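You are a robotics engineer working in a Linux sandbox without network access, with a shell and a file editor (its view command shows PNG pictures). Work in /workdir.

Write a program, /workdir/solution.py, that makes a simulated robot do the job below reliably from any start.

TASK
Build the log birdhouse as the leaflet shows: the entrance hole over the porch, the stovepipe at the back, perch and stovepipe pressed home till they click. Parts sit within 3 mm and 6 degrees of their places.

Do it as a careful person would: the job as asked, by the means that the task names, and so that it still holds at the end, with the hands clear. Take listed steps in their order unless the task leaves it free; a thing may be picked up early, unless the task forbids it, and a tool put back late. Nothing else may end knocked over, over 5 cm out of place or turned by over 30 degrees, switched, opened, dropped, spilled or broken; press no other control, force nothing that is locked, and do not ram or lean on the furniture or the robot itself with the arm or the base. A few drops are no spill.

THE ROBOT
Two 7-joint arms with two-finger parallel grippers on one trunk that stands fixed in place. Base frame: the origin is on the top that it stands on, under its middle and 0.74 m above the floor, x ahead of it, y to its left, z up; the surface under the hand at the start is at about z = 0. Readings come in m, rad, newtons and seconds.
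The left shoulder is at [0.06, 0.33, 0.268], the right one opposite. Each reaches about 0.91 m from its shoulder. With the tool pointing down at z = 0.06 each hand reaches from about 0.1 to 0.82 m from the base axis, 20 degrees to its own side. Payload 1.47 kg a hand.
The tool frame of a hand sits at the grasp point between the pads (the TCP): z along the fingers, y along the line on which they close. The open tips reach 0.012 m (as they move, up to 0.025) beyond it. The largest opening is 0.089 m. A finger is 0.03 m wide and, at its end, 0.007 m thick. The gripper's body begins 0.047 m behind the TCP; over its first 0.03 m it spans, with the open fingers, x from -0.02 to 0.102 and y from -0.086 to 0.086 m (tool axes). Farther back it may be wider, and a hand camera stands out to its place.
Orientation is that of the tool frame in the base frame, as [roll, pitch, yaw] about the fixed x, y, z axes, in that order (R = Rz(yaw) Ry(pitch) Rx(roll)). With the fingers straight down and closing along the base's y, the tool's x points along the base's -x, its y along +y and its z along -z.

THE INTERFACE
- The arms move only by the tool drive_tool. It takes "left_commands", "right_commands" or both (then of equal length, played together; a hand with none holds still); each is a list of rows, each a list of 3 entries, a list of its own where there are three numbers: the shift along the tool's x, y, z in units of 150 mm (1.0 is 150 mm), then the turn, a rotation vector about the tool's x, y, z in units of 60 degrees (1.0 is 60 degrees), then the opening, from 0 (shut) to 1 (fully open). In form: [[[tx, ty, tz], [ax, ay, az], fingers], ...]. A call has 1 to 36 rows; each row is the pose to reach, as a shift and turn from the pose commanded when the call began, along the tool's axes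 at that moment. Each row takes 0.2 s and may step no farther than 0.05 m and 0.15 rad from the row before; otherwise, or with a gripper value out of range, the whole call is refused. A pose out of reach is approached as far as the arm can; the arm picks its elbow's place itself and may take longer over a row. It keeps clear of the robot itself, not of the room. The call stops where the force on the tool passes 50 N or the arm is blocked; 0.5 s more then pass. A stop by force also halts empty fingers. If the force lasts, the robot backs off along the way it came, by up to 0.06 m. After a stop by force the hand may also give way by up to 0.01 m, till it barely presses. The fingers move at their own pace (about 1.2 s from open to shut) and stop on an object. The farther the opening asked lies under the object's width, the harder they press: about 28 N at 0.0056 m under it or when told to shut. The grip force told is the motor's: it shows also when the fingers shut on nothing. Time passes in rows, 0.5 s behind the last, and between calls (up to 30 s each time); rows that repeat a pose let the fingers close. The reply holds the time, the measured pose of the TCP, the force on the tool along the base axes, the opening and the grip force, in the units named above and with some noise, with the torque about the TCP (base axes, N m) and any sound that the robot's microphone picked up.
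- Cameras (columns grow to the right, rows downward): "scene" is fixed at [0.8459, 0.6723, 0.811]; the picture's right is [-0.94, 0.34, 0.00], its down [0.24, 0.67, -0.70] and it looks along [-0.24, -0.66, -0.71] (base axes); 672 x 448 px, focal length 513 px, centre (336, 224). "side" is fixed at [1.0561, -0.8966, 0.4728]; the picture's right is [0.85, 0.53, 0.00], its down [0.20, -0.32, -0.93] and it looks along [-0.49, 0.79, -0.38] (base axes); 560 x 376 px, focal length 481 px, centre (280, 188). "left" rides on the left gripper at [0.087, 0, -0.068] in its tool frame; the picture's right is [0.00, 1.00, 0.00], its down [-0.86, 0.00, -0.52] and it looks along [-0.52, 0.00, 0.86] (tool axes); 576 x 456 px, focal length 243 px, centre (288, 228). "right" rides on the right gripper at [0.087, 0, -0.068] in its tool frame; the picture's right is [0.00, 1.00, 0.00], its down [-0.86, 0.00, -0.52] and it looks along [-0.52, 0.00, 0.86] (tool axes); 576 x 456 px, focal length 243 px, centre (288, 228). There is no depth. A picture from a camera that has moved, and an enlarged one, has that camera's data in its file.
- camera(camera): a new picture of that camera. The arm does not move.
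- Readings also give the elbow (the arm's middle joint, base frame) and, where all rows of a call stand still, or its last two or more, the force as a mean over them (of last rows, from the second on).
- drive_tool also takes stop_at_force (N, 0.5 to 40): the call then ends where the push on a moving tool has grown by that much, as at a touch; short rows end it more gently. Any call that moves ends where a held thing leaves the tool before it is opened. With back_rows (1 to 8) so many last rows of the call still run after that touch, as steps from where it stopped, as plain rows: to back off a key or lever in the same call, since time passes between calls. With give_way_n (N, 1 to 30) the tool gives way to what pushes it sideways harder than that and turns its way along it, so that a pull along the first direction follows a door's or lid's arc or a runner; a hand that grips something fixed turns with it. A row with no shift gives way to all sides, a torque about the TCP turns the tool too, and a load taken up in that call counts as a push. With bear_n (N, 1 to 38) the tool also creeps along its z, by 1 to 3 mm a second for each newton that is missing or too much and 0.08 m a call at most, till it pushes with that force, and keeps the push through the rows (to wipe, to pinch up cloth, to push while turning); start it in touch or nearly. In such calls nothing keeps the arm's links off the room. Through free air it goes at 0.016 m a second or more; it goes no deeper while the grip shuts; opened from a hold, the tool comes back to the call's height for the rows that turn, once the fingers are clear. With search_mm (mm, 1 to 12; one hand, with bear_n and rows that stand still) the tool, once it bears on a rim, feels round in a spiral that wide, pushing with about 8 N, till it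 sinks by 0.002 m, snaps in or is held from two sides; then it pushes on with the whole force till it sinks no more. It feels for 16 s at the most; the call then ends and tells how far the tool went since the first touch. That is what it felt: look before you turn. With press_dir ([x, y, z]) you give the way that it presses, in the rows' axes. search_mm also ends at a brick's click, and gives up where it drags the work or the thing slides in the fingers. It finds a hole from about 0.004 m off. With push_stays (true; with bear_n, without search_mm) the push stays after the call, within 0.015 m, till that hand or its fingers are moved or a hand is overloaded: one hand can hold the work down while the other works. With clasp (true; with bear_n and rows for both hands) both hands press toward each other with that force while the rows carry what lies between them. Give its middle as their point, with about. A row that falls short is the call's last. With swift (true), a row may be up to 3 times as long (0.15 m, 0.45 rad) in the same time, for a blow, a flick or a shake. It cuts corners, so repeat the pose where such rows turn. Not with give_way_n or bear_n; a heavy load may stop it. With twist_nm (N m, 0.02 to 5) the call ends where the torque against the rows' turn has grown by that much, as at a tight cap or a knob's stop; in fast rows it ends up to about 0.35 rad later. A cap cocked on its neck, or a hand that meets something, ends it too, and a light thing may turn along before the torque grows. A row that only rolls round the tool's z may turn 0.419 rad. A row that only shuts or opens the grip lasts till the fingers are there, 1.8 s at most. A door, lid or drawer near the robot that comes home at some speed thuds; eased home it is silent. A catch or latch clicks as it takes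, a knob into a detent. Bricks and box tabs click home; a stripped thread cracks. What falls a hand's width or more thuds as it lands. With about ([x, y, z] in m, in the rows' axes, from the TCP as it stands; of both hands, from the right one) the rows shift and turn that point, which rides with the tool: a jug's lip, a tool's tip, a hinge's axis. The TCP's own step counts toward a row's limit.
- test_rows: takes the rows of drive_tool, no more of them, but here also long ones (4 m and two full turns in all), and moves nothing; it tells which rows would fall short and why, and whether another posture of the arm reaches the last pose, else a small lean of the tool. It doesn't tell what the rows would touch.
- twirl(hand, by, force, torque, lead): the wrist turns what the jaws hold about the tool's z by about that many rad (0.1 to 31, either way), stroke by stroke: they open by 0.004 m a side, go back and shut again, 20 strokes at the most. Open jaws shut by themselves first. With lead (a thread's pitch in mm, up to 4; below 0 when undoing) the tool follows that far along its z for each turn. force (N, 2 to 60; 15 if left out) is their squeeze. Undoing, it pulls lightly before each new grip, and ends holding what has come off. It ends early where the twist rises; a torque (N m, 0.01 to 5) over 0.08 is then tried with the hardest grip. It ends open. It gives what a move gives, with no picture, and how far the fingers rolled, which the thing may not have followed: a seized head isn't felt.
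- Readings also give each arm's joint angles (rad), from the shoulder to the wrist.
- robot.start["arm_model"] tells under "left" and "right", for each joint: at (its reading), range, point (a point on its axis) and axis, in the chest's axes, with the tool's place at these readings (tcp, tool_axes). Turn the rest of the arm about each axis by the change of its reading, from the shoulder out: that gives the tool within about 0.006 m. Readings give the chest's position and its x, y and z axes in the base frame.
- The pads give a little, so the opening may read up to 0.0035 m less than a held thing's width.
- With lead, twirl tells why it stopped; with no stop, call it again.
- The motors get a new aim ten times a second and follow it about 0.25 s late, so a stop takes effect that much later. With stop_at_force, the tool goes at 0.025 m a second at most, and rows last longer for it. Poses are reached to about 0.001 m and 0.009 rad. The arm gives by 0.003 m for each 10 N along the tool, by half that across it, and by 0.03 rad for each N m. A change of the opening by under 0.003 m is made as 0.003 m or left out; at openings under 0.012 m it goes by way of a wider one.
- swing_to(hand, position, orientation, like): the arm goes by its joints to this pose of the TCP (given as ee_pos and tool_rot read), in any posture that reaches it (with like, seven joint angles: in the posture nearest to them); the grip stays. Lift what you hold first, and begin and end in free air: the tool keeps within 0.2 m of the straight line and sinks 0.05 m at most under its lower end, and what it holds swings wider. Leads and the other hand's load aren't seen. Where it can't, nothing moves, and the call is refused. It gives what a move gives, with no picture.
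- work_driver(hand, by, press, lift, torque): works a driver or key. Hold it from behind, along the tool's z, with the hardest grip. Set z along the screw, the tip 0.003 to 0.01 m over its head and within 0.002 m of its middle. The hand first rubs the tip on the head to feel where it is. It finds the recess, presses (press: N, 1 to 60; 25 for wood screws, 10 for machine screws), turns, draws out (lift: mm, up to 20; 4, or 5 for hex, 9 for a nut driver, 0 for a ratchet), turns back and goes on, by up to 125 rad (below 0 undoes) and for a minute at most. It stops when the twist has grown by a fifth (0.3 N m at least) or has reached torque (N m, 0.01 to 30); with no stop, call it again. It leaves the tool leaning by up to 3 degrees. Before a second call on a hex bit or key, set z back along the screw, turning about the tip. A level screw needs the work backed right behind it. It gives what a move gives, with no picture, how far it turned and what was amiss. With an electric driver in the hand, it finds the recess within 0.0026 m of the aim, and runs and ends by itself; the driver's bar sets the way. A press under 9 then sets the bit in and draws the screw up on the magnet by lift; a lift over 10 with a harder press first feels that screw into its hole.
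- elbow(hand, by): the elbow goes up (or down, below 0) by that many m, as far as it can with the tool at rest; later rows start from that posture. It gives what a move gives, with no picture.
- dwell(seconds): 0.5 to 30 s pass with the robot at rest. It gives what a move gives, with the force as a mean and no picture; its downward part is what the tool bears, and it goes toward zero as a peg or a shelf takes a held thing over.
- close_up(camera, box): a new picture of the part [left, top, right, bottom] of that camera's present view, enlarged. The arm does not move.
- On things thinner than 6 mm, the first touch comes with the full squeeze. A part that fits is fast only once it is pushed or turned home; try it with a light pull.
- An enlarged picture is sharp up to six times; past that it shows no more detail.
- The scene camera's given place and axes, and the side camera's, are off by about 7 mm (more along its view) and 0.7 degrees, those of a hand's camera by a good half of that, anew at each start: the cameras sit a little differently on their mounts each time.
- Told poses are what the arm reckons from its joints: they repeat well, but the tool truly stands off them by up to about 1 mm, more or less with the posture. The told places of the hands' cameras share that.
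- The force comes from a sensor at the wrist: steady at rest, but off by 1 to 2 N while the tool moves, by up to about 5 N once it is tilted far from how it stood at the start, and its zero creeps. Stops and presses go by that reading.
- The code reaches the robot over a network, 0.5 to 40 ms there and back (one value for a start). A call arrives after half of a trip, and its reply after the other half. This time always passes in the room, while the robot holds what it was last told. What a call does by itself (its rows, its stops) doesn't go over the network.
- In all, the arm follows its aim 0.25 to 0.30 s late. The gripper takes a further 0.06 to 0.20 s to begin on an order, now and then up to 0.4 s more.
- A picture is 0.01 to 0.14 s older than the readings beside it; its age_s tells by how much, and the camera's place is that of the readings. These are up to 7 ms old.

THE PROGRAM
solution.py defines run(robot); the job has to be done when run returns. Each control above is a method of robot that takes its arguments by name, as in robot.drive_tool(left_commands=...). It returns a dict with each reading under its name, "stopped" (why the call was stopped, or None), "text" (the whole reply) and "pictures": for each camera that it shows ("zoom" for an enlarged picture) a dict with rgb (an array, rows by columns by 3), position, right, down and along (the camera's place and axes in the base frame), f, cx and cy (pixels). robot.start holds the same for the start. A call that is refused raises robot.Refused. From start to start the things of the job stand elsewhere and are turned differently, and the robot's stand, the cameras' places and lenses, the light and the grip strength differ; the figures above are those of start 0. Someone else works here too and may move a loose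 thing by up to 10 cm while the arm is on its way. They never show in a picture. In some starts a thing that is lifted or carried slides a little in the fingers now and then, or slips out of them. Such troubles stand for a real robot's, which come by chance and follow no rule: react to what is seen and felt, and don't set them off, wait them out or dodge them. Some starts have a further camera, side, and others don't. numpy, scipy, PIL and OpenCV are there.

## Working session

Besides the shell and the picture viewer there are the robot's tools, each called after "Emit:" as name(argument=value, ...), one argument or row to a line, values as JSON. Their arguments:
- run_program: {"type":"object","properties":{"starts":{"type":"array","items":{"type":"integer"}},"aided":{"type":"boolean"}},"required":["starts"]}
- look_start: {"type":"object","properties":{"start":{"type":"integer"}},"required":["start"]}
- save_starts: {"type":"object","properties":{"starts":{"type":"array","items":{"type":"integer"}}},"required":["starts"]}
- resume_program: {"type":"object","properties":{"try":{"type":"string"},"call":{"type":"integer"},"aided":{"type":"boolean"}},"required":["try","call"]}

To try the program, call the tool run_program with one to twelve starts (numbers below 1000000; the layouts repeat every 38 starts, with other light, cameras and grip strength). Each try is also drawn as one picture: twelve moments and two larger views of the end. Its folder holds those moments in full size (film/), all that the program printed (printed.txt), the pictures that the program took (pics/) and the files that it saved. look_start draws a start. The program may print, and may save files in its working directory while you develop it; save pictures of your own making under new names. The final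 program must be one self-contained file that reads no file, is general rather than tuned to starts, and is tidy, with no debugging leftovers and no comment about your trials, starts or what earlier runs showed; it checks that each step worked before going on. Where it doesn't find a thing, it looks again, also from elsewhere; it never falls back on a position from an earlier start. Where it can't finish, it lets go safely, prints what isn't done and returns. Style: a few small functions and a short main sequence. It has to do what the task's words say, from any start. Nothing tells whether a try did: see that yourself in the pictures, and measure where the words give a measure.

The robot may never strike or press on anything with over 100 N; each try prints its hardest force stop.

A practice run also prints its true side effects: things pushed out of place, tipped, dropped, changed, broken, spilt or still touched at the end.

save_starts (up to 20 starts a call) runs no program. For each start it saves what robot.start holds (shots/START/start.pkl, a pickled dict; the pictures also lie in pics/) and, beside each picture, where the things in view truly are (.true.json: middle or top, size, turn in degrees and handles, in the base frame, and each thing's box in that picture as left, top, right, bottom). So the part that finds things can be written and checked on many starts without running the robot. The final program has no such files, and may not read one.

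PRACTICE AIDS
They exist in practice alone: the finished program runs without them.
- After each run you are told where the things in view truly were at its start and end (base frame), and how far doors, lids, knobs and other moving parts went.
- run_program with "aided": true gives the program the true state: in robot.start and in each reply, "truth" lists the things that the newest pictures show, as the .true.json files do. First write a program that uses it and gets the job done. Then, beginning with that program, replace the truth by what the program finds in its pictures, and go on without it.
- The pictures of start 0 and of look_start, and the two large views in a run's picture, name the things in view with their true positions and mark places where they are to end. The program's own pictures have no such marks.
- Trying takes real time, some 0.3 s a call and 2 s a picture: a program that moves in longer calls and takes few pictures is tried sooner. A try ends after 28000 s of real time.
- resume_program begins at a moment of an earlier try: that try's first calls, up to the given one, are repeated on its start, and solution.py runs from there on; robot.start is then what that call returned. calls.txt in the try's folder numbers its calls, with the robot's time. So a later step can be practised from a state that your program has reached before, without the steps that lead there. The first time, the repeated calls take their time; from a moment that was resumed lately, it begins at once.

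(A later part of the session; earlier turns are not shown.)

```bash
cd /workdir && cat src/c_arm.py src/d_plan.py
```

```text
# ---------------------------------------------------------------- the arms

class Arm:
    def __init__(self, robot, name):
        self.robot, self.name, self.side = robot, name, 1 if name == 'left' else -1
        model, chest = robot.start['arm_model'][name], np.multiply(robot.start['chest position'], 1000)
        self.rest, self.axes = np.array(model['at']), np.array(model['axis'])
        self.axes /= norm(self.axes, axis=1)[:, None]
        self.pivots = np.multiply(model['point'], 1000) + chest
        self.rest_tool = frame(np.multiply(model['tcp'], 1000) + chest, np.transpose(model['tool_axes']))
        self.limits = np.transpose(model['range'])
        self.lens, self.offset, self.board_colour = LENS, np.zeros(3), None
        self.leaflet_top = np.array([(140, -275, 262), (140, 275, 262)])
        self.parking = shift(380, self.side * 350, 270) @ turn('z', self.side * 90) @ DOWN
        self.clicked, self.skew = False, np.zeros(3)
        self.read(robot.start)
        self.aim, self.opening = self.tool, self.gap

    def shift_by(self, offset):
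        """Corrects where the arm reckons that it is."""
        self.offset, self.aim, self.tool = self.offset + offset, shift(*offset) @ self.aim, shift(*offset) @ self.tool

    def read(self, reply):
        def reading(key):
            return np.array(reply[f'{self.name}_{key}'])
        rotation = Rotation.from_euler('xyz', reading('tool_rot')).as_matrix()
        self.tool = frame(reading('ee_pos') * 1000 + self.offset + self.skew, rotation)
        self.joints, self.gap, self.force = reading('joint angles'), reading('finger_gap') * 1000, reading('force')
        self.reply, self.clicked = reply, self.clicked or 'snap' in str(reply.get('heard'))

    def chain(self, joints):
        """For rows of joint angles: the tool's pose, and the place and direction of each joint's axis."""
        pose, pivots, axes = np.tile(np.eye(4), (len(joints), 1, 1)), [], []
        for angles, pivot, axis in zip((joints - self.rest).T, self.pivots, self.axes):
            pivots.append(carry(pose, pivot[None])[:, 0])
            axes.append(pose[:, :3, :3] @ axis)
            step = np.tile(np.eye(4), (len(joints), 1, 1))
            step[:, :3, :3] = Rotation.from_rotvec(angles[:, None] * axis).as_matrix()
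            step[:, :3, 3] = pivot - step[:, :3, :3] @ pivot
            pose = pose @ step
        return pose @ self.rest_tool, np.stack(pivots, 1), np.stack(axes, 1)

    def solve(self, poses, joints):
        """Joint angles for the poses, found from these on with the upper arm's roll kept, and whether they serve."""
        for _ in range(14):
            tool, pivots, axes = self.chain(joints)
            error = np.c_[(poses[:, :3, 3] - tool[:, :3, 3]) / 300,
                          Rotation.from_matrix(poses[:, :3, :3] @ tool[:, :3, :3].transpose(0, 2, 1)).as_rotvec()]
            rates = np.concatenate([np.cross(axes, tool[:, None, :3, 3] - pivots) / 300, axes], 2)
            rates[:, 2] = 0
            step = np.linalg.solve(rates @ rates.transpose(0, 2, 1) + 0.002 * np.eye(7), rates @ error[..., None])
            joints = joints + step[..., 0].clip(-0.5, 0.5)
        return joints, norm(error, axis=1) < 0.01

    def postures(self, poses):
        """Elbow-up joint angles for each pose, and how strained they are (infinitely, where it is out of reach).

        To the arm's own side, the upper arm rolls so that the shoulder's housing stays turned away from the leaflet.
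        """
        wrist = carry(poses, np.array([[0, 0, -247]]))[:, 0] - self.pivots[1]
        inward = -self.side * np.arctan2(wrist[:, 1], wrist[:, 0])
        joints = np.tile([0, 0.2, 0, 1.7, 0, 1.25, 0], (len(poses), 1))
        joints[:, 2] = np.clip(inward - 0.5, -0.9, 0)
        joints[:, 0] = inward - joints[:, 2]
        left_over = poses[:, :3, :3].transpose(0, 2, 1) @ self.chain(joints)[0][:, :3, :3]
        joints[:, 6] = -np.arctan2(left_over[:, 1, 0] - left_over[:, 0, 1], left_over[:, 0, 0] + left_over[:, 1, 1])
        joints[:, 6] *= np.sign(self.axes[6] @ self.rest_tool[:3, 2])
        joints, fine = self.solve(poses, joints)
        joints[:, 6] = (joints[:, 6] + np.pi) % (2 * np.pi) - np.pi
        _, pivots, axes = self.chain(joints)
        room, height = self.room(axes), pivots[:, 4, 2]
        fine &= ((joints > self.limits[0] + 0.15) & (joints < self.limits[1] - 0.15)).all(1) & (room > 0.97)
        fine &= (joints[:, 3] > 0.55) & (joints[:, 5] > 0.3) & (np.abs(joints[:, 4]) < 2.2)
        fine &= (self.side * poses[:, 1, 3] > -170) & (height > 150)
        strain = (ramp(joints[:, 1], 0.7, 1.2) + 2 * ramp(joints[:, 3], 0.9, 0.55) + ramp(joints[:, 5], 0.7, 0.3)
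                  + 0.1 * np.abs(joints[:, 6]) + ramp(height, 200, 150)
                  + np.interp(room, (0.97, 1.05, 1.12, 1.3), (16, 7, 1, 0)))
        return joints, np.where(fine, strain, np.inf)

    def room(self, axes):
        """How far the leaflet's top edge is from the upper arm, in units of the arm's own half thickness."""
        edge = np.linspace(*self.leaflet_top, 40) - self.pivots[1]
        upward = axes[:, 2] * np.sign(axes[:, 2, 2:])
        beside, along, below = (axis @ edge.T for axis in (axes[:, 1], upward, np.cross(axes[:, 1], upward)))
        return np.cbrt(np.abs(beside / np.interp(along, (100, 230), (135, 60))) ** 3
                       + (np.hypot(below, along.clip(None, 0)) / 68) ** 3).min(1)

    def drive(self, poses, opening=None, **options):
        """Plays the poses as rows. Returns whether the robot stopped before their end."""
        self.opening = self.opening if opening is None else opening
        fingers = float(np.clip((self.opening - 0.5) / 88.5, 0, 1))
        for first in range(0, len(poses), 20):
            steps = [untwist(inv(self.aim) @ pose) for pose in poses[first:first + 20]]
            rows = [[(step[:3] / 150).tolist(), (step[3:] / 60).tolist(), fingers] for step in steps]
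            self.read(self.robot.drive_tool(**{self.name + '_commands': rows}, **options))
            self.aim = poses[first:first + 20][-1]
            if self.reply['stopped'] or 'out of reach' in self.reply['text']:
                self.aim = self.tool
                return True
        return False

    def rows(self, start, goal, step=45):
        """Poses on the straight line to the goal."""
        six = untwist(inv(start) @ goal)
        count = int(max(norm(six[:3]) / step, norm(six[3:]) / 7.5)) + 1
        return [start @ twist(six * k / count) for k in range(1, count + 1)]

    def move(self, poses, opening=None, rest=0):
        """Goes through free air, then rests for some rows."""
        if self.drive(poses + poses[-1:] * rest, opening):
            raise Trouble(f'the {self.name} arm was stopped ({self.reply["stopped"] or "out of reach"})')

    def slide(self, goal, opening=None, rest=0):
        self.move(self.rows(self.aim, goal), opening, rest)

    def feel(self, goal, force=5, step=15):
        """Goes toward the goal till it touches something. Returns how far short of the goal that was."""
        stopped = self.drive(self.rows(self.aim, goal, step), stop_at_force=force)
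        if 'left the tool' in str(self.reply['stopped']):
            raise Trouble('the part slipped out of the fingers')
        return stopped * norm(goal[:3, 3] - self.tool[:3, 3])

    def press(self, force, radius=0):
        """Bears down on what the hand touches, circling if a radius is given."""
        circle = [shift(radius * np.cos(angle), radius * np.sin(angle)) @ self.aim for angle in CIRCLE[::4]]
        self.drive(circle + [self.aim] * 2, bear_n=force, press_dir=(-self.aim[2, :3]).tolist())
        self.aim = self.tool

    def grip(self, opening):
        self.drive([self.aim], opening)

    def route(self, goal, points, skyline):
        """Poses and joint angles from which to swing on to the goal, lifted so that the points clear the skyline."""
        end = self.postures(goal[None])[0][0]
        fewest = int(max(norm(goal[:2, 3] - self.aim[:2, 3]) / 330, np.abs(end - self.joints)[:6].max() / 1.5)) + 1
        for stride in (16, 8, 4, 2):
            joints = np.linspace(self.joints, end, 16 * fewest + 1)
            poses, steps = self.chain(joints)[0], np.arange(len(joints))
            poses[0], poses[-1] = self.aim, goal
            swept, stops = carry(poses, points), poses[::stride]
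            lack = (skyline[cells_of(swept)] - swept[..., 2]).max(1)
            needed = np.interp(steps, steps[::stride], stops[:, 2, 3]) + lack
            stops[:, 2, 3] = np.maximum(stops[:, 2, 3], maximum_filter1d(needed, 2 * stride + 1)[::stride])
            joints, reached = self.solve(stops, joints[::stride])
            if reached[1:].all() and (joints[:, 3] > 0.5).all():
                return stops, joints
        raise Trouble(f'the {self.name} arm cannot reach that far')

    def swing(self, goal, like):
        """Goes to the goal by the joints, into a posture like the given one."""
        self.read(self.robot.swing_to(hand=self.name, like=like.tolist(),
                                      position=((goal[:3, 3] - self.offset - self.skew) / 1000).tolist(),
                                      orientation=Rotation.from_matrix(goal[:3, :3]).as_euler('xyz').tolist()))
        self.aim = self.tool if self.reply['stopped'] else goal
        if self.reply['stopped']:
            raise Trouble(f'the {self.name} arm was stopped ({self.reply["stopped"]})')

    def picture(self):
        view = View(self.robot.camera(camera=self.name)['pictures'][self.name], self)
        self.skew = self.skew + view.tool[:3, 3] - self.tool[:3, 3]
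        self.aim = self.tool = view.tool
        return view

    def close_up(self, view, points):
        """An enlarged picture of the part of the view that holds the points."""
        places = view.project(points)
        half = view.size * np.clip(((np.ptp(places, axis=0) + 30) / view.size).max(), 0.25, 1) / 2
        middle = np.clip((places.min(0) + places.max(0)) / 2, half, view.size - half)
        corners = np.r_[middle - half, middle + half].astype(int).tolist()
        return View(self.robot.close_up(camera=self.name, box=corners)['pictures']['zoom'], self)


def viewpoint(target, distance, azimuth, elevation):
    """The tool's pose that puts its camera at this distance and bearing from the target."""
    sight = turn('y', -22) @ shift(z=-distance)
    return shift(*target) @ turn('z', azimuth) @ turn('y', 90 - elevation) @ DOWN @ turn('y', 22) @ sight @ turn('y', 22) @ shift(*-LENS[:3, 3])


# ---------------------------------------------------------------- planning grasps

CORNER, CELLS = np.array([60, -760]), (860, 1520)


def heights(solids):
    """A map, in cells of 1 mm, of how high sets of points reach."""
    grid = np.zeros(CELLS, np.float32)
    for points in solids:
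        np.maximum.at(grid, cells_of(points), points[:, 2].astype(np.float32))
    return grid


def cells_of(points):
    return tuple(np.clip(points[..., k] - (CORNER[k] - 0.5), 0, CELLS[k] - 1).astype(np.int32) for k in (0, 1))


def widen(grid, radius):
    return cv2.dilate(grid, cv2.getStructuringElement(cv2.MORPH_ELLIPSE * (radius < 10), (2 * radius + 1,) * 2))


def relief(parts):
    return heights(carry(part.pose, part_skin(part.kind, 1.5)) for part in parts)


def ground(base):
    grid = np.zeros(CELLS, np.float32)
    for corners in (carry(base.pose, corners) for corners, _ in JIG):
        rim = cv2.convexHull(np.rint(corners[:, :2] - CORNER)[:, ::-1].astype(np.int32))
        cv2.fillConvexPoly(grid, rim, corners[:, 2].mean())
    return grid


class Clutter:
    """What stands in a hand's way, and the poses of the tool in which a move has failed."""

    def __init__(self, floor, parts, failed):
        things, self.failed = relief(parts), failed
        self.margins = [(widen(np.maximum(floor + over, things + beside * (things > 0)), beside), cost)
                        for beside, over, cost in ((1, 0.3, np.inf), (3, 0.3, 2), (6, 1.8, 0.6))]

    def cost(self, arm, tools, width, opening):
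        """How awkward each of these poses is for the arm and its hand."""
        cost = arm.postures(tools)[1] if len(tools) else np.zeros(0)
        reached = np.isfinite(cost)
        points = carry(tools[reached].astype(np.float32), hand_skin(width, opening))
        cells = cells_of(points)
        for grid, penalty in self.margins:
            cost[reached] += np.where((grid[cells] > points[..., 2]).any(1), penalty, 0)
        for pose in self.failed:
            cost += 3 * ((norm(tools[:, :3, 3] - pose[:3, 3], axis=1) < 15) & (tools[:, :3, 2] @ pose[:3, 2] > 0.99))
        free = np.isfinite(cost)
        if free.any():
            drawn_back = np.r_[shift(z=110) @ tools[free], tools[free] @ shift(z=-BACK)]
            cost[free] += 0.2 * arm.postures(drawn_back)[1].reshape(2, -1).sum(0)
        return cost


# For each part: the width gripped, the height of the line gripped, and the choices of place along that line,
# of the fingers' reach below it, of the hand's pitch along it and of its lean across it.
GRIPS = {
    'log': (22, 0, (0, 10, -10, 20, -20, 32, -32, 55, -55), (8, 5.5, 3), (0, 15, -15, 30, -30), (0, 8, -8, 15, -15, 21, -21)),
    'sill': (22, 0, (0, 10, -10, 20, -20, 35, -35, 55, -55), (-0.7, -2), (0, 12, -12, 25, -25, 40, -40), (0, 5, -5, 10, -10)),
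    'gable': (10, 48, (0, 12, -12, 25, -25), (12, 4), (0, 15, -15, 30, -30), (0,)),
    'roof': (16, 80, (0, 15, -15, 30, -30), (5,), (0, 15, -15, 30, -30), (0,)),
    'perch': (14, 0, (30, 38, 22, 46, 14, 54, 6), (6.5, 4), (45, 35, 55, 25, 0, 15, -15, -30), (0, 10, -10)),
    'stovepipe': (16, 0, (9, 12, 6, 15, 3, 0, -4, -8), (7, 4.5), (45, 35, 55, 25, 0, 15, -15, -30), (0, 10, -10)),
}


def holds(kind, grasp):
    """The length over which the pads would grip the part; zero if the hand would be in its way."""
    width = GRIPS[kind][0]
    points = carry(inv(grasp).astype(np.float32), part_skin(kind, 1 if kind == 'stovepipe' else 2.5))
    points = points[points[:, 2] < fingertip(width) + 0.5]
    if any(((planes[:, :3] @ points.T + planes[:, 3:]).max(0) < 0).any() for planes in hand_planes(width + 2)):
        return 0
    between = points[(np.abs(points[:, 0]) < 15) & (points[:, 2] > fingertip(width) - 39)]
    touching = [between[side * between[:, 1] > width / 2 - 0.8, 0] for side in (-1, 1)]
    return min(np.ptp(line) if len(line) else 0 for line in touching)


@functools.cache
def hand_planes(gap):
    return [np.float32(ConvexHull(corners).equations - (0, 0, 0, 4 * (k > 7)))
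            for k, (corners, _) in enumerate(hand(gap))]


@functools.cache
def grasps(kind):
    """The tool's poses in the part's frame that hold it, and their costs, cheapest first."""
    width, height, places, reaches, pitches, leans = GRIPS[kind]
    found = []
    for place, reach, pitch, lean, flip in itertools.product(places, reaches, pitches, leans, (0, 180)):
        grasp = (shift(place, 0, height) @ turn('x', lean) @ shift(z=4 - reach) @ turn('y', pitch)
                 @ shift(-11 * np.sign(pitch)) @ turn('z', flip) @ DOWN @ shift(z=4 - fingertip(width)))
        length = holds(kind, grasp)
        if length > 5:
            found.append((abs(place - places[0]) / 25 + abs(pitch - pitches[0]) / 25 + abs(lean) / (1.5 if kind == 'sill' else 12)
                          + 0.5 * reaches.index(reach) + 3 * ramp(length, 16, 5), grasp))
    found.sort(key=lambda choice: choice[0])
    return np.array([cost for cost, _ in found]), np.array([grasp for _, grasp in found])


def roll(pose):
    return (np.degrees(np.arctan2(pose[2, 1], pose[2, 2])) + 90) % 180 - 90


def unrolled(pose):
    return pose @ turn('x', -np.degrees(np.arctan2(pose[2, 1], pose[2, 2])))


class Move:
    """Which arm takes a part with which grasp and opening, and to which pose."""

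    def __init__(self, cost, arm, part, grasp, opening, goal):
        self.cost, self.arm, self.part, self.grasp, self.opening, self.goal = cost, arm, part, grasp, opening, goal
        self.final, self.origin = False, part.pose


def pickups(arm, part, clutter, batch=60):
    """Batches of the grasps that are free where the part lies: their least own cost, costs, grasps and opening."""
    costs, choices = grasps(part.kind)
    if part.kind == 'log':
        choices = turn('x', -roll(part.pose)) @ choices
    width = GRIPS[part.kind][0]
    for first in range(0, len(costs), batch):
        own, some = costs[first:first + batch], choices[first:first + batch]
        for play, penalty in ((10, 0), (5, 1)):
            cost = own + penalty + clutter.cost(arm, part.pose @ some, width, width + play)
            free = np.isfinite(cost)
            yield own[0], cost[free], some[free], width + play


def can_grip(arms, part, clutter):
    return any(len(costs) for arm in arms for _, costs, _, _ in pickups(arm, part, clutter))


def cheapest(arms, part, goals, clutter, limit=30):
    """The best way, if any, to bring the part to one of the goals, which come as pairs of cost and pose."""
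    best, width = None, GRIPS[part.kind][0]
    poses = np.array([pose for _, pose in goals])
    for arm in arms:
        for least, costs, some, opening in pickups(arm, part, clutter):
            if least + 1 > limit:
                break
            some, costs = some[costs < limit], costs[costs < limit]
            there = clutter.cost(arm, (poses[None] @ some[:, None]).reshape(-1, 4, 4), width, width + 6)
            total = there.reshape(len(some), len(goals)) + costs[:, None] + [cost for cost, _ in goals]
            if total.size and total.min() < limit:
                which, goal = np.unravel_index(total.argmin(), total.shape)
                limit, best = total.min(), Move(total.min(), arm, part, some[which], opening, poses[goal])
    return best


def seats(kind, pose):
    """The poses in which a hand may leave a part that belongs at this one, with their costs."""
    if kind in PLUGS:
        ways = [pose @ turn('x', angle) for angle in range(0, 360, 20)]
    else:
        ways = [pose] if kind == 'roof' else [pose, pose @ turn('z', 180)]
    return [(cost, shift(z=drop) @ way) for way in ways for cost, drop in ((0, 0), (2, 4))]


PLUGS = ('perch', 'stovepipe')
UPRIGHT = turn('y', -90)
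ACROSS = turn('z', 90)
COURSES = 0.5 + 10.9 * np.arange(8)
STEPS = ([('perch', shift(PORCH) @ UPRIGHT), ('sill', shift(y=PIN)), ('sill', shift(y=-PIN))]
         + [('log', shift(side, 0, COURSES[course]) @ ACROSS if course % 2 else shift(0, side, COURSES[course]))
            for course in range(1, 7) for side in (PIN, -PIN)]
         + [('entrance gable', shift(PIN, 0, COURSES[7]) @ ACROSS), ('plain gable', shift(-PIN, 0, COURSES[7]) @ ACROSS),
            ('roof', shift(z=COURSES[7])), ('stovepipe', shift(PEG, 0, RIDGE) @ UPRIGHT)])
```

```bash
cd /workdir && cat src/a_geom.py src/b_view.py
```

```text
"""Builds the log birdhouse with two arms, guided by the cameras on their hands.

Lengths are in mm and angles in degrees (joint angles in rad); poses are 4 x 4 matrices.
"""
import functools
import itertools
from collections import Counter

import cv2
import numpy as np
from numpy.linalg import inv, norm
from scipy.ndimage import maximum_filter1d
from scipy.spatial import ConvexHull
from scipy.spatial.transform import Rotation


class Trouble(Exception):
    """A step did not go as it should have."""


# ---------------------------------------------------------------- poses

def frame(position=(0, 0, 0), rotation=np.eye(3)):
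    pose = np.eye(4)
    pose[:3, :3], pose[:3, 3] = rotation, position
    return pose


def shift(x=0, y=0, z=0):
    return frame((x, y, z))


def twist(six):
    """The pose made of three shifts and a rotation vector."""
    return frame(six[:3], Rotation.from_rotvec(six[3:], degrees=True).as_matrix())


def untwist(pose):
    return np.r_[pose[:3, 3], Rotation.from_matrix(pose[:3, :3]).as_rotvec(degrees=True)]


def turn(axis, angle):
    return twist(np.eye(6)[3 + 'xyz'.index(axis)] * angle)


def carry(pose, points):
    """The points in the outer frame; the pose may be a stack of poses."""
    return points @ np.swapaxes(pose[..., :3, :3], -1, -2) + pose[..., None, :3, 3]


def apart(first, second):
    """Distance and angle between two poses."""
    step = untwist(inv(first) @ second)
    return norm(step[:3]), norm(step[3:])


def ramp(value, low, high):
    return np.clip((value - low) / (high - low), 0, 1)


DOWN = turn('x', 180)


# ---------------------------------------------------------------- shapes
# A shape is a list of convex solids, each given by its corners and its colour.

CIRCLE = np.linspace(0, 2 * np.pi, 36, endpoint=False)


def lathe(*profile):
    """A solid round the x axis, from pairs of x and radius."""
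    return np.array([(x, r * np.cos(a), r * np.sin(a)) for x, r in profile for a in CIRCLE])


def post(x, y, *profile):
    """A solid round an upright axis, from pairs of z and radius."""
    return lathe(*profile)[:, [1, 2, 0]] + (x, y, 0)


def box(xs, ys, zs):
    return np.array(list(itertools.product(xs, ys, zs)), float)


def bar(xs, section):
    """A solid along x, from the y and z of its section's corners."""
    return np.array([(x, y, z) for x in xs for y, z in section], float)


def billet(xs, low, high):
    """A length of round log, sawn flat at two heights."""
    z = np.clip(11 * np.sin(CIRCLE), low, high)
    return bar(xs, np.c_[np.sign(np.cos(CIRCLE)) * np.sqrt(121 - z * z), z])


def notched(colour, low):
    floor = max(low, -5.25)
    return ([(billet((-70, 70), floor, 5.25), colour)]
            + [(billet(xs, low, 10.5), colour) for xs in ((-70, -59.7), (-36.3, 36.3), (59.7, 70))]
            + [(post(x, 0, (5.25, 3.7)), 'hole') for x in (-PIN, PIN)])


def fingertip(gap):
    """How far the fingertips reach beyond the TCP."""
    return np.sqrt(55 ** 2 - (gap / 2 - 9) ** 2) - 30.1


def pads(gap):
    tip = fingertip(gap)
    arc = [(11 + 4 * np.sin(a), tip - 4 + 4 * np.cos(a)) for a in CIRCLE[:10:3]] + [(15, tip - 39)]
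    return [(np.array([(s * x, side * y, z) for x, z in arc for s in (-1, 1) for y in (gap / 2, gap / 2 + 6.5)]),
             'black') for side in (-1, 1)]


def hand(gap):
    tip, y = fingertip(gap), gap / 2
    knuckle = (52 + 0.41 * gap, -36 - 0.35 * gap)
    finger = [bar((-11, 11), [(y + 2, tip - 10), (y + 13, tip - 10), (y + 32, tip - 58), (y + 2, tip - 58)]),
              bar((-15, 15), [(y + 1, tip - 39), (y + 17, tip - 39), (27, -60), (12, -60)]),
              bar((-8, 8), [(y + 20, tip - 50), knuckle, (50, -85), (y + 20, -60)])]
    body = [np.r_[box((-20, 28), (-50, 50), [-47]), box((-38, 38), (-48, 48), [-150])],
            box((-45, 45), (-45, 45), (-290, -150)), box((-57, -30), (-20, 20), (-122, -84)),
            np.r_[box((76, 106), (-12, 12), (-96, -64)), box([38], (-6, 6), (-126, -112))]]
    return pads(gap) + [(solid, 'black') for solid in finger + [f * (1, -1, 1) for f in finger] + body]


PIN, PORCH, PEG, RIDGE = 48, 100, -55, 89
BACK = 40
SHAPES = {
    'base': [(post(PORCH, 0, (0, 4.1)), 'hole')]
            + [(post(x, y, (0, 2.7), (78, 2.7), (81, 1.8)), 'bark') for x in (-PIN, PIN) for y in (-PIN, PIN)],
    'leaflet': [(bar((0, -1.5), [(-210, 0), (210, 0), (-210, 297), (210, 297)]) @ turn('y', 28)[:3, :3], 'paper')],
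    'sill': notched('pale', 0),
    'log': notched('bark', -10.5),
    'gable': [(billet((-70, 70), -10.5, 9.8), 'bark'),
              (bar((-4.9, 4.9), [(-70, 9.8), (-70, 10.9), (0, 68.7), (70, 10.9), (70, 9.8)])[:, [1, 0, 2]], 'plank')],
    'roof': [(bar((-78, 78), [(s * 83.2, 3.4), (s * 79.8, -0.7), (0, 69.6), (0, 76.5)]), 'green') for s in (-1, 1)]
            + [(bar((-81.8, 81.8), [(s * y, z) for s in (-1, 1) for y, z in ((8, 68.5), (8, 86), (5, RIDGE))]), 'bark'),
               (post(PEG, 0, (RIDGE, 3.2), (RIDGE + 8, 2.6)), 'peg')],
    'perch': [(lathe((-9.7, 3), (-7.3, 4), (0, 4)), 'bark'), (lathe((0, 7.9), (6, 7.1)), 'bark'),
              (lathe((0, 7.1), (62, 7.1)), 'bark'), (lathe((61.5, 7.5), (65, 11), (69.3, 11), (70.8, 8.7)), 'bark')],
    'stovepipe': [(lathe((0, 8), (9, 8)), 'steel'), (lathe((9, 7.5), (27.6, 7.5)), 'steel'),
                  (lathe((27.6, 11.6), (28.7, 11.6), (36.2, 0.4)), 'steel')],
}
ENTRANCE = [(lathe((y, 14))[:, [1, 0, 2]] + (0, 0, 26.3), 'rim') for y in (-4.9, 4.9)]


JIG = [(box((-105, 247), (-450, 450), [-11]), 'board'), (box((-83, 133), (-88, 88), [0]), 'board'),
       (post(170.5, 189, (0, 11)), 'board')]


def skin(solids, spacing):
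    """Points spread over the surfaces of convex solids."""
    points = []
    for corners in solids:
        for a, b, c in corners[ConvexHull(corners).simplices]:
            a, b, c = min((a, b, c), (b, c, a), (c, a, b), key=lambda ends: norm(ends[1] - ends[2]))
            u, v = np.meshgrid(*(np.linspace(0, 1, int(norm(side) / spacing) + 2) for side in (b - a, c - b)))
            points.append(a + u.reshape(-1, 1) * (b - a + v.reshape(-1, 1) * (c - b)))
    points = np.concatenate(points)
    return points[np.unique(np.rint(points / (0.8 * spacing)), axis=0, return_index=True)[1]].astype(np.float32)


@functools.cache
def part_skin(kind, spacing):
    return skin([corners for corners, colour in SHAPES[kind] if colour != 'hole'], spacing)


@functools.cache
def hand_skin(shut, opening):
    """The room that a hand needs to open and to draw back."""
    swept = [np.r_[a, b, b - (0, 0, BACK)] for (a, _), (b, _) in zip(hand(shut), hand(opening))]
    tips = [np.r_[a, b] for (a, _), (b, _) in zip(pads(shut), pads(opening))]
    return np.concatenate(tips + [skin(swept[:4] + swept[5:6], 4), skin(swept[4:5] + swept[6:], 9)]).astype(np.float32)


class Part:
    def __init__(self, kind, pose):
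        self.kind, self.pose, self.shape = kind, pose, SHAPES[kind]
        self.name, self.placed = kind, False


# ---------------------------------------------------------------- fitting shapes to pictures

LENS = np.array([[0, -0.8557, -0.5174, 86.6], [1, 0, 0, 0], [0, -0.5174, 0.8557, -66.4], [0, 0, 0, 1]])


class View:
    """A picture from a hand's camera, with the pose that the tool had."""

    def __init__(self, picture, arm):
        axes = Rotation.from_matrix(np.transpose([picture[k] for k in ('right', 'down', 'along')]))
        self.told = frame(np.multiply(picture['position'], 1000), axes.as_matrix()) @ inv(LENS)
        self.arm, self.gap = arm, arm.gap
        self.rgb = picture['rgb'].astype(np.float32)
        self.size = np.array(self.rgb.shape[1::-1])
        self.focus, self.centre = picture['f'], np.array([picture['cx'], picture['cy']]) - 0.5
        self.cover([])

    @property
    def tool(self):
        return shift(*self.arm.offset) @ self.told

    @property
    def camera(self):
        return self.tool @ self.arm.lens

    def project(self, points, camera=None):
        seen = carry(inv(self.camera if camera is None else camera), points)
        return seen[..., :2] / np.maximum(seen[..., 2:], 5) * self.focus + self.centre

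    def cover(self, parts):
        """Notes for each pixel how near the fingers or one of the given parts stand in front of it."""
        self.nearest = np.full(self.size[::-1], 1e4, np.float32)
        solids = [carry(part.pose, corners) for part in parts for corners, _ in part.shape]
        solids = [(norm(s.mean(0) - self.camera[:3, 3]), s) for s in solids]
        solids += [(0, carry(self.tool, corners)) for corners, _ in hand(self.gap)[:9]]
        for distance, corners in sorted(solids, key=lambda s: -s[0]):
            rim = cv2.convexHull(self.project(corners).clip(-3e4, 3e4).astype(np.int32))
            cv2.fillConvexPoly(self.nearest, rim, distance)
        self.nearest = cv2.erode(self.nearest, np.ones((5, 5)))

    def shows(self, points, slack=12):
        return pixels(self.nearest, self.project(points)) > norm(points - self.camera[:3, 3], axis=-1) - slack


def pixels(image, places):
    """The image's values at these places, and zero outside it."""
    places = places.astype(np.float32)
    values = cv2.remap(image, np.atleast_2d(places[..., 0]), np.atleast_2d(places[..., 1]), cv2.INTER_LINEAR)
    return values.reshape(places.shape[:-1] + image.shape[2:])


def outline(view, shape, pose, step=4):
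    """For each solid: its colour, points on its visible outline, their pixels and the outward normals there."""
    eye = carry(inv(pose), view.camera[None, :3, 3])[0]
    rims, found = [], []
    for corners, colour in shape:
        if colour == 'hole' and eye[2] - corners[0, 2] < 0.6 * norm(eye - corners[0]):
            continue
        places = view.project(carry(pose, corners))
        order = cv2.convexHull(places.astype(np.float32), returnPoints=False).ravel()
        order = np.r_[order, order[0]]
        sides = np.diff(places[order], axis=0)
        lengths = norm(sides, axis=1) + 1e-9
        normals = sides[:, ::-1] * (1, -1) / lengths[:, None]
        rims.append((colour, corners[order], lengths, normals, (places[order[1:]] * normals).sum(1)))
    for index, (colour, corners, lengths, normals, _) in enumerate(rims):
        ends = np.r_[0, np.cumsum(lengths)]
        stations = np.linspace(0, ends[-1], int(np.clip(ends[-1] / step, 12, 250)), endpoint=False) + 1e-3
        points = np.transpose([np.interp(stations, ends, corners[:, k]) for k in range(3)])
        places = view.project(carry(pose, points))
        outward = normals[np.minimum(np.searchsorted(ends, stations), len(normals)) - 1]
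        keep = ((places > 5) & (places < view.size - 6)).all(1)
        if colour != 'black':
            keep &= view.shows(carry(pose, points))
        for other, (its_colour, _, _, its_normals, bounds) in enumerate(rims):
            if other > index or (other < index and its_colour == colour):
                margin = 0.7 if other > index else -0.1
                keep &= ((places + outward * margin) @ its_normals.T - bounds).max(1) > (0 if other > index else 0.1)
        if keep.any():
            found.append((colour, points[keep], places[keep], outward[keep]))
    return found


# How a colour stands out from what lies behind it, as weights on the logarithms of red, green and blue.
CONTRAST = {'bark': (1, -1, 0), 'hole': (0, -0.3, 0), 'black': (0, -0.3, 0), 'pale': (0.5, 0.15, -0.5)}


def edges(view, colour, places, normals, reach):
    """How far along each normal the likeliest edge lies, and how strong it is."""
    steps = np.arange(-reach - 1.25, reach + 1.3, 0.5)
    rgb = pixels(view.rgb, places[:, None] + normals[:, None] * steps[:, None])
    drop = np.log(rgb[:, :-3] + 20) - np.log(rgb[:, 3:] + 20)
    strength = norm(rgb[:, :-3] - rgb[:, 3:], axis=2)
    likely = norm(drop, axis=2)
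    if colour in CONTRAST:
        likely = np.minimum(likely, 0.25 * likely + 4 * np.maximum(drop @ CONTRAST[colour], 0))
    offsets = (steps[3:] + steps[:-3]) / 2
    peaks = (strength[:, 1:-1] >= strength[:, :-2]) & (strength[:, 1:-1] >= strength[:, 2:])
    merit = likely[:, 1:-1] * peaks * np.exp(-0.5 * (offsets[1:-1] / reach) ** 2)
    rows, best = np.arange(len(places)), merit.argmax(1) + 1
    before, peak, after = (strength[rows, best + k] for k in (-1, 0, 1))
    fine = np.clip((after - before) / (4 * np.maximum(2 * peak - before - after, 1e-3)), -0.25, 0.25)
    return offsets[best] + fine, likely[rows, best] * peaks[rows, best - 1]


def matches(view, shape, pose, reach):
    """Outline points, the edge pixels found for them, their normals and weights; None if nothing is in view."""
    found = []
    for colour, points, places, normals in outline(view, shape, pose):
        offset, strength = edges(view, colour, places, normals, reach)
        found.append((points, places + normals * offset[:, None], normals, ramp(strength, 0.06, 0.25)))
    return [np.concatenate(column) for column in zip(*found)] or None


def settle(scene, spread, reaches):
    """Finds the parameters, near zero by their spread, for which the outlines lie on the pictures' edges.

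    scene(parameters) lists the outlines as (view, camera pose, shape, pose).
    """
    spread = np.array(spread, float)
    values = np.zeros(len(spread))
    for reach in reaches:
        found = [matches(view, shape, view.camera @ inv(camera) @ pose, reach)
                 for view, camera, shape, pose in scene(values)]
        if not any(found):
            break
        weights = np.concatenate([match[3] for match in found if match])

        def misses(trial):
            return np.concatenate([((view.project(carry(pose, match[0]), camera) - match[1]) * match[2]).sum(1)
                                   for (view, camera, _, pose), match in zip(scene(trial), found) if match])

        miss = misses(values)
        slopes = np.transpose([misses(values + step) - miss for step in np.eye(len(values)) * 0.01]) / 0.01
        change = np.zeros(len(values))
        for scale in (1, 0.5, 0.3, 0.2):
            trust = weights / (1 + ((miss + slopes @ change) / (scale * reach)) ** 2) / reach ** 2
            change = -np.linalg.solve(slopes.T * trust @ slopes + np.diag(spread ** -2),
                                      slopes.T * trust @ miss + values / spread ** 2)
        values = values + change
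    return values


def align(shape, pose, views, spread, reaches=(6, 4, 3, 2, 1.5), axes=np.eye(4)):
    """The pose near the given one that the views show; the spread is along and about these axes of the shape."""
    def moved(six):
        return pose @ axes @ twist(six) @ inv(axes)

    return moved(settle(lambda six: [(v, v.camera, shape, moved(six)) for v in views], spread, reaches))


def marks(shape, pose, views, colours=None):
    """For points on the shape's visible outline (of these colours), how surely each lies on an edge."""
    return np.concatenate([np.zeros(0)] + [
        ramp(strength, 0.05, 0.15) * (np.abs(offset) < 1.1)
        for view in views for colour, _, places, normals in outline(view, shape, pose) if colour in (colours or [colour])
        for offset, strength in [edges(view, colour, places, normals, 2)]])


def support(shape, pose, views):
    """The share of the shape's visible outline that lies on edges."""
    found = marks(shape, pose, views)
    return found.sum() / max(len(found), 40)


def dark_holes(shape, pose, views):
    """How many times the views show a dark spot where the shape has a hole."""
    count = 0
    for view, rim in itertools.product(views, [carry(pose, rim) for rim, colour in shape if colour == 'hole']):
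        middle = rim.mean(0)
        sight = view.camera[:3, 3] - middle
        if view.shows(middle[None])[0] and sight @ pose[:3, 2] > 0.3 * norm(sight):
            inner, outer = (pixels(view.rgb, view.project(middle + k * (rim - middle)))[:, 0] + 20 for k in (0.5, 1.6))
            count += ramp(np.percentile(outer, 30) / np.percentile(inner, 80), 1.15, 1.8)
    return count


def evidence(shape, pose, views):
    """How much speaks for this pose rather than against it; small features count double."""
    return 15 * dark_holes(shape, pose, views) + (marks(shape, pose, views) - 0.5).sum() + (marks(shape, pose, views, ['hole', 'peg']) - 0.5).sum()
```

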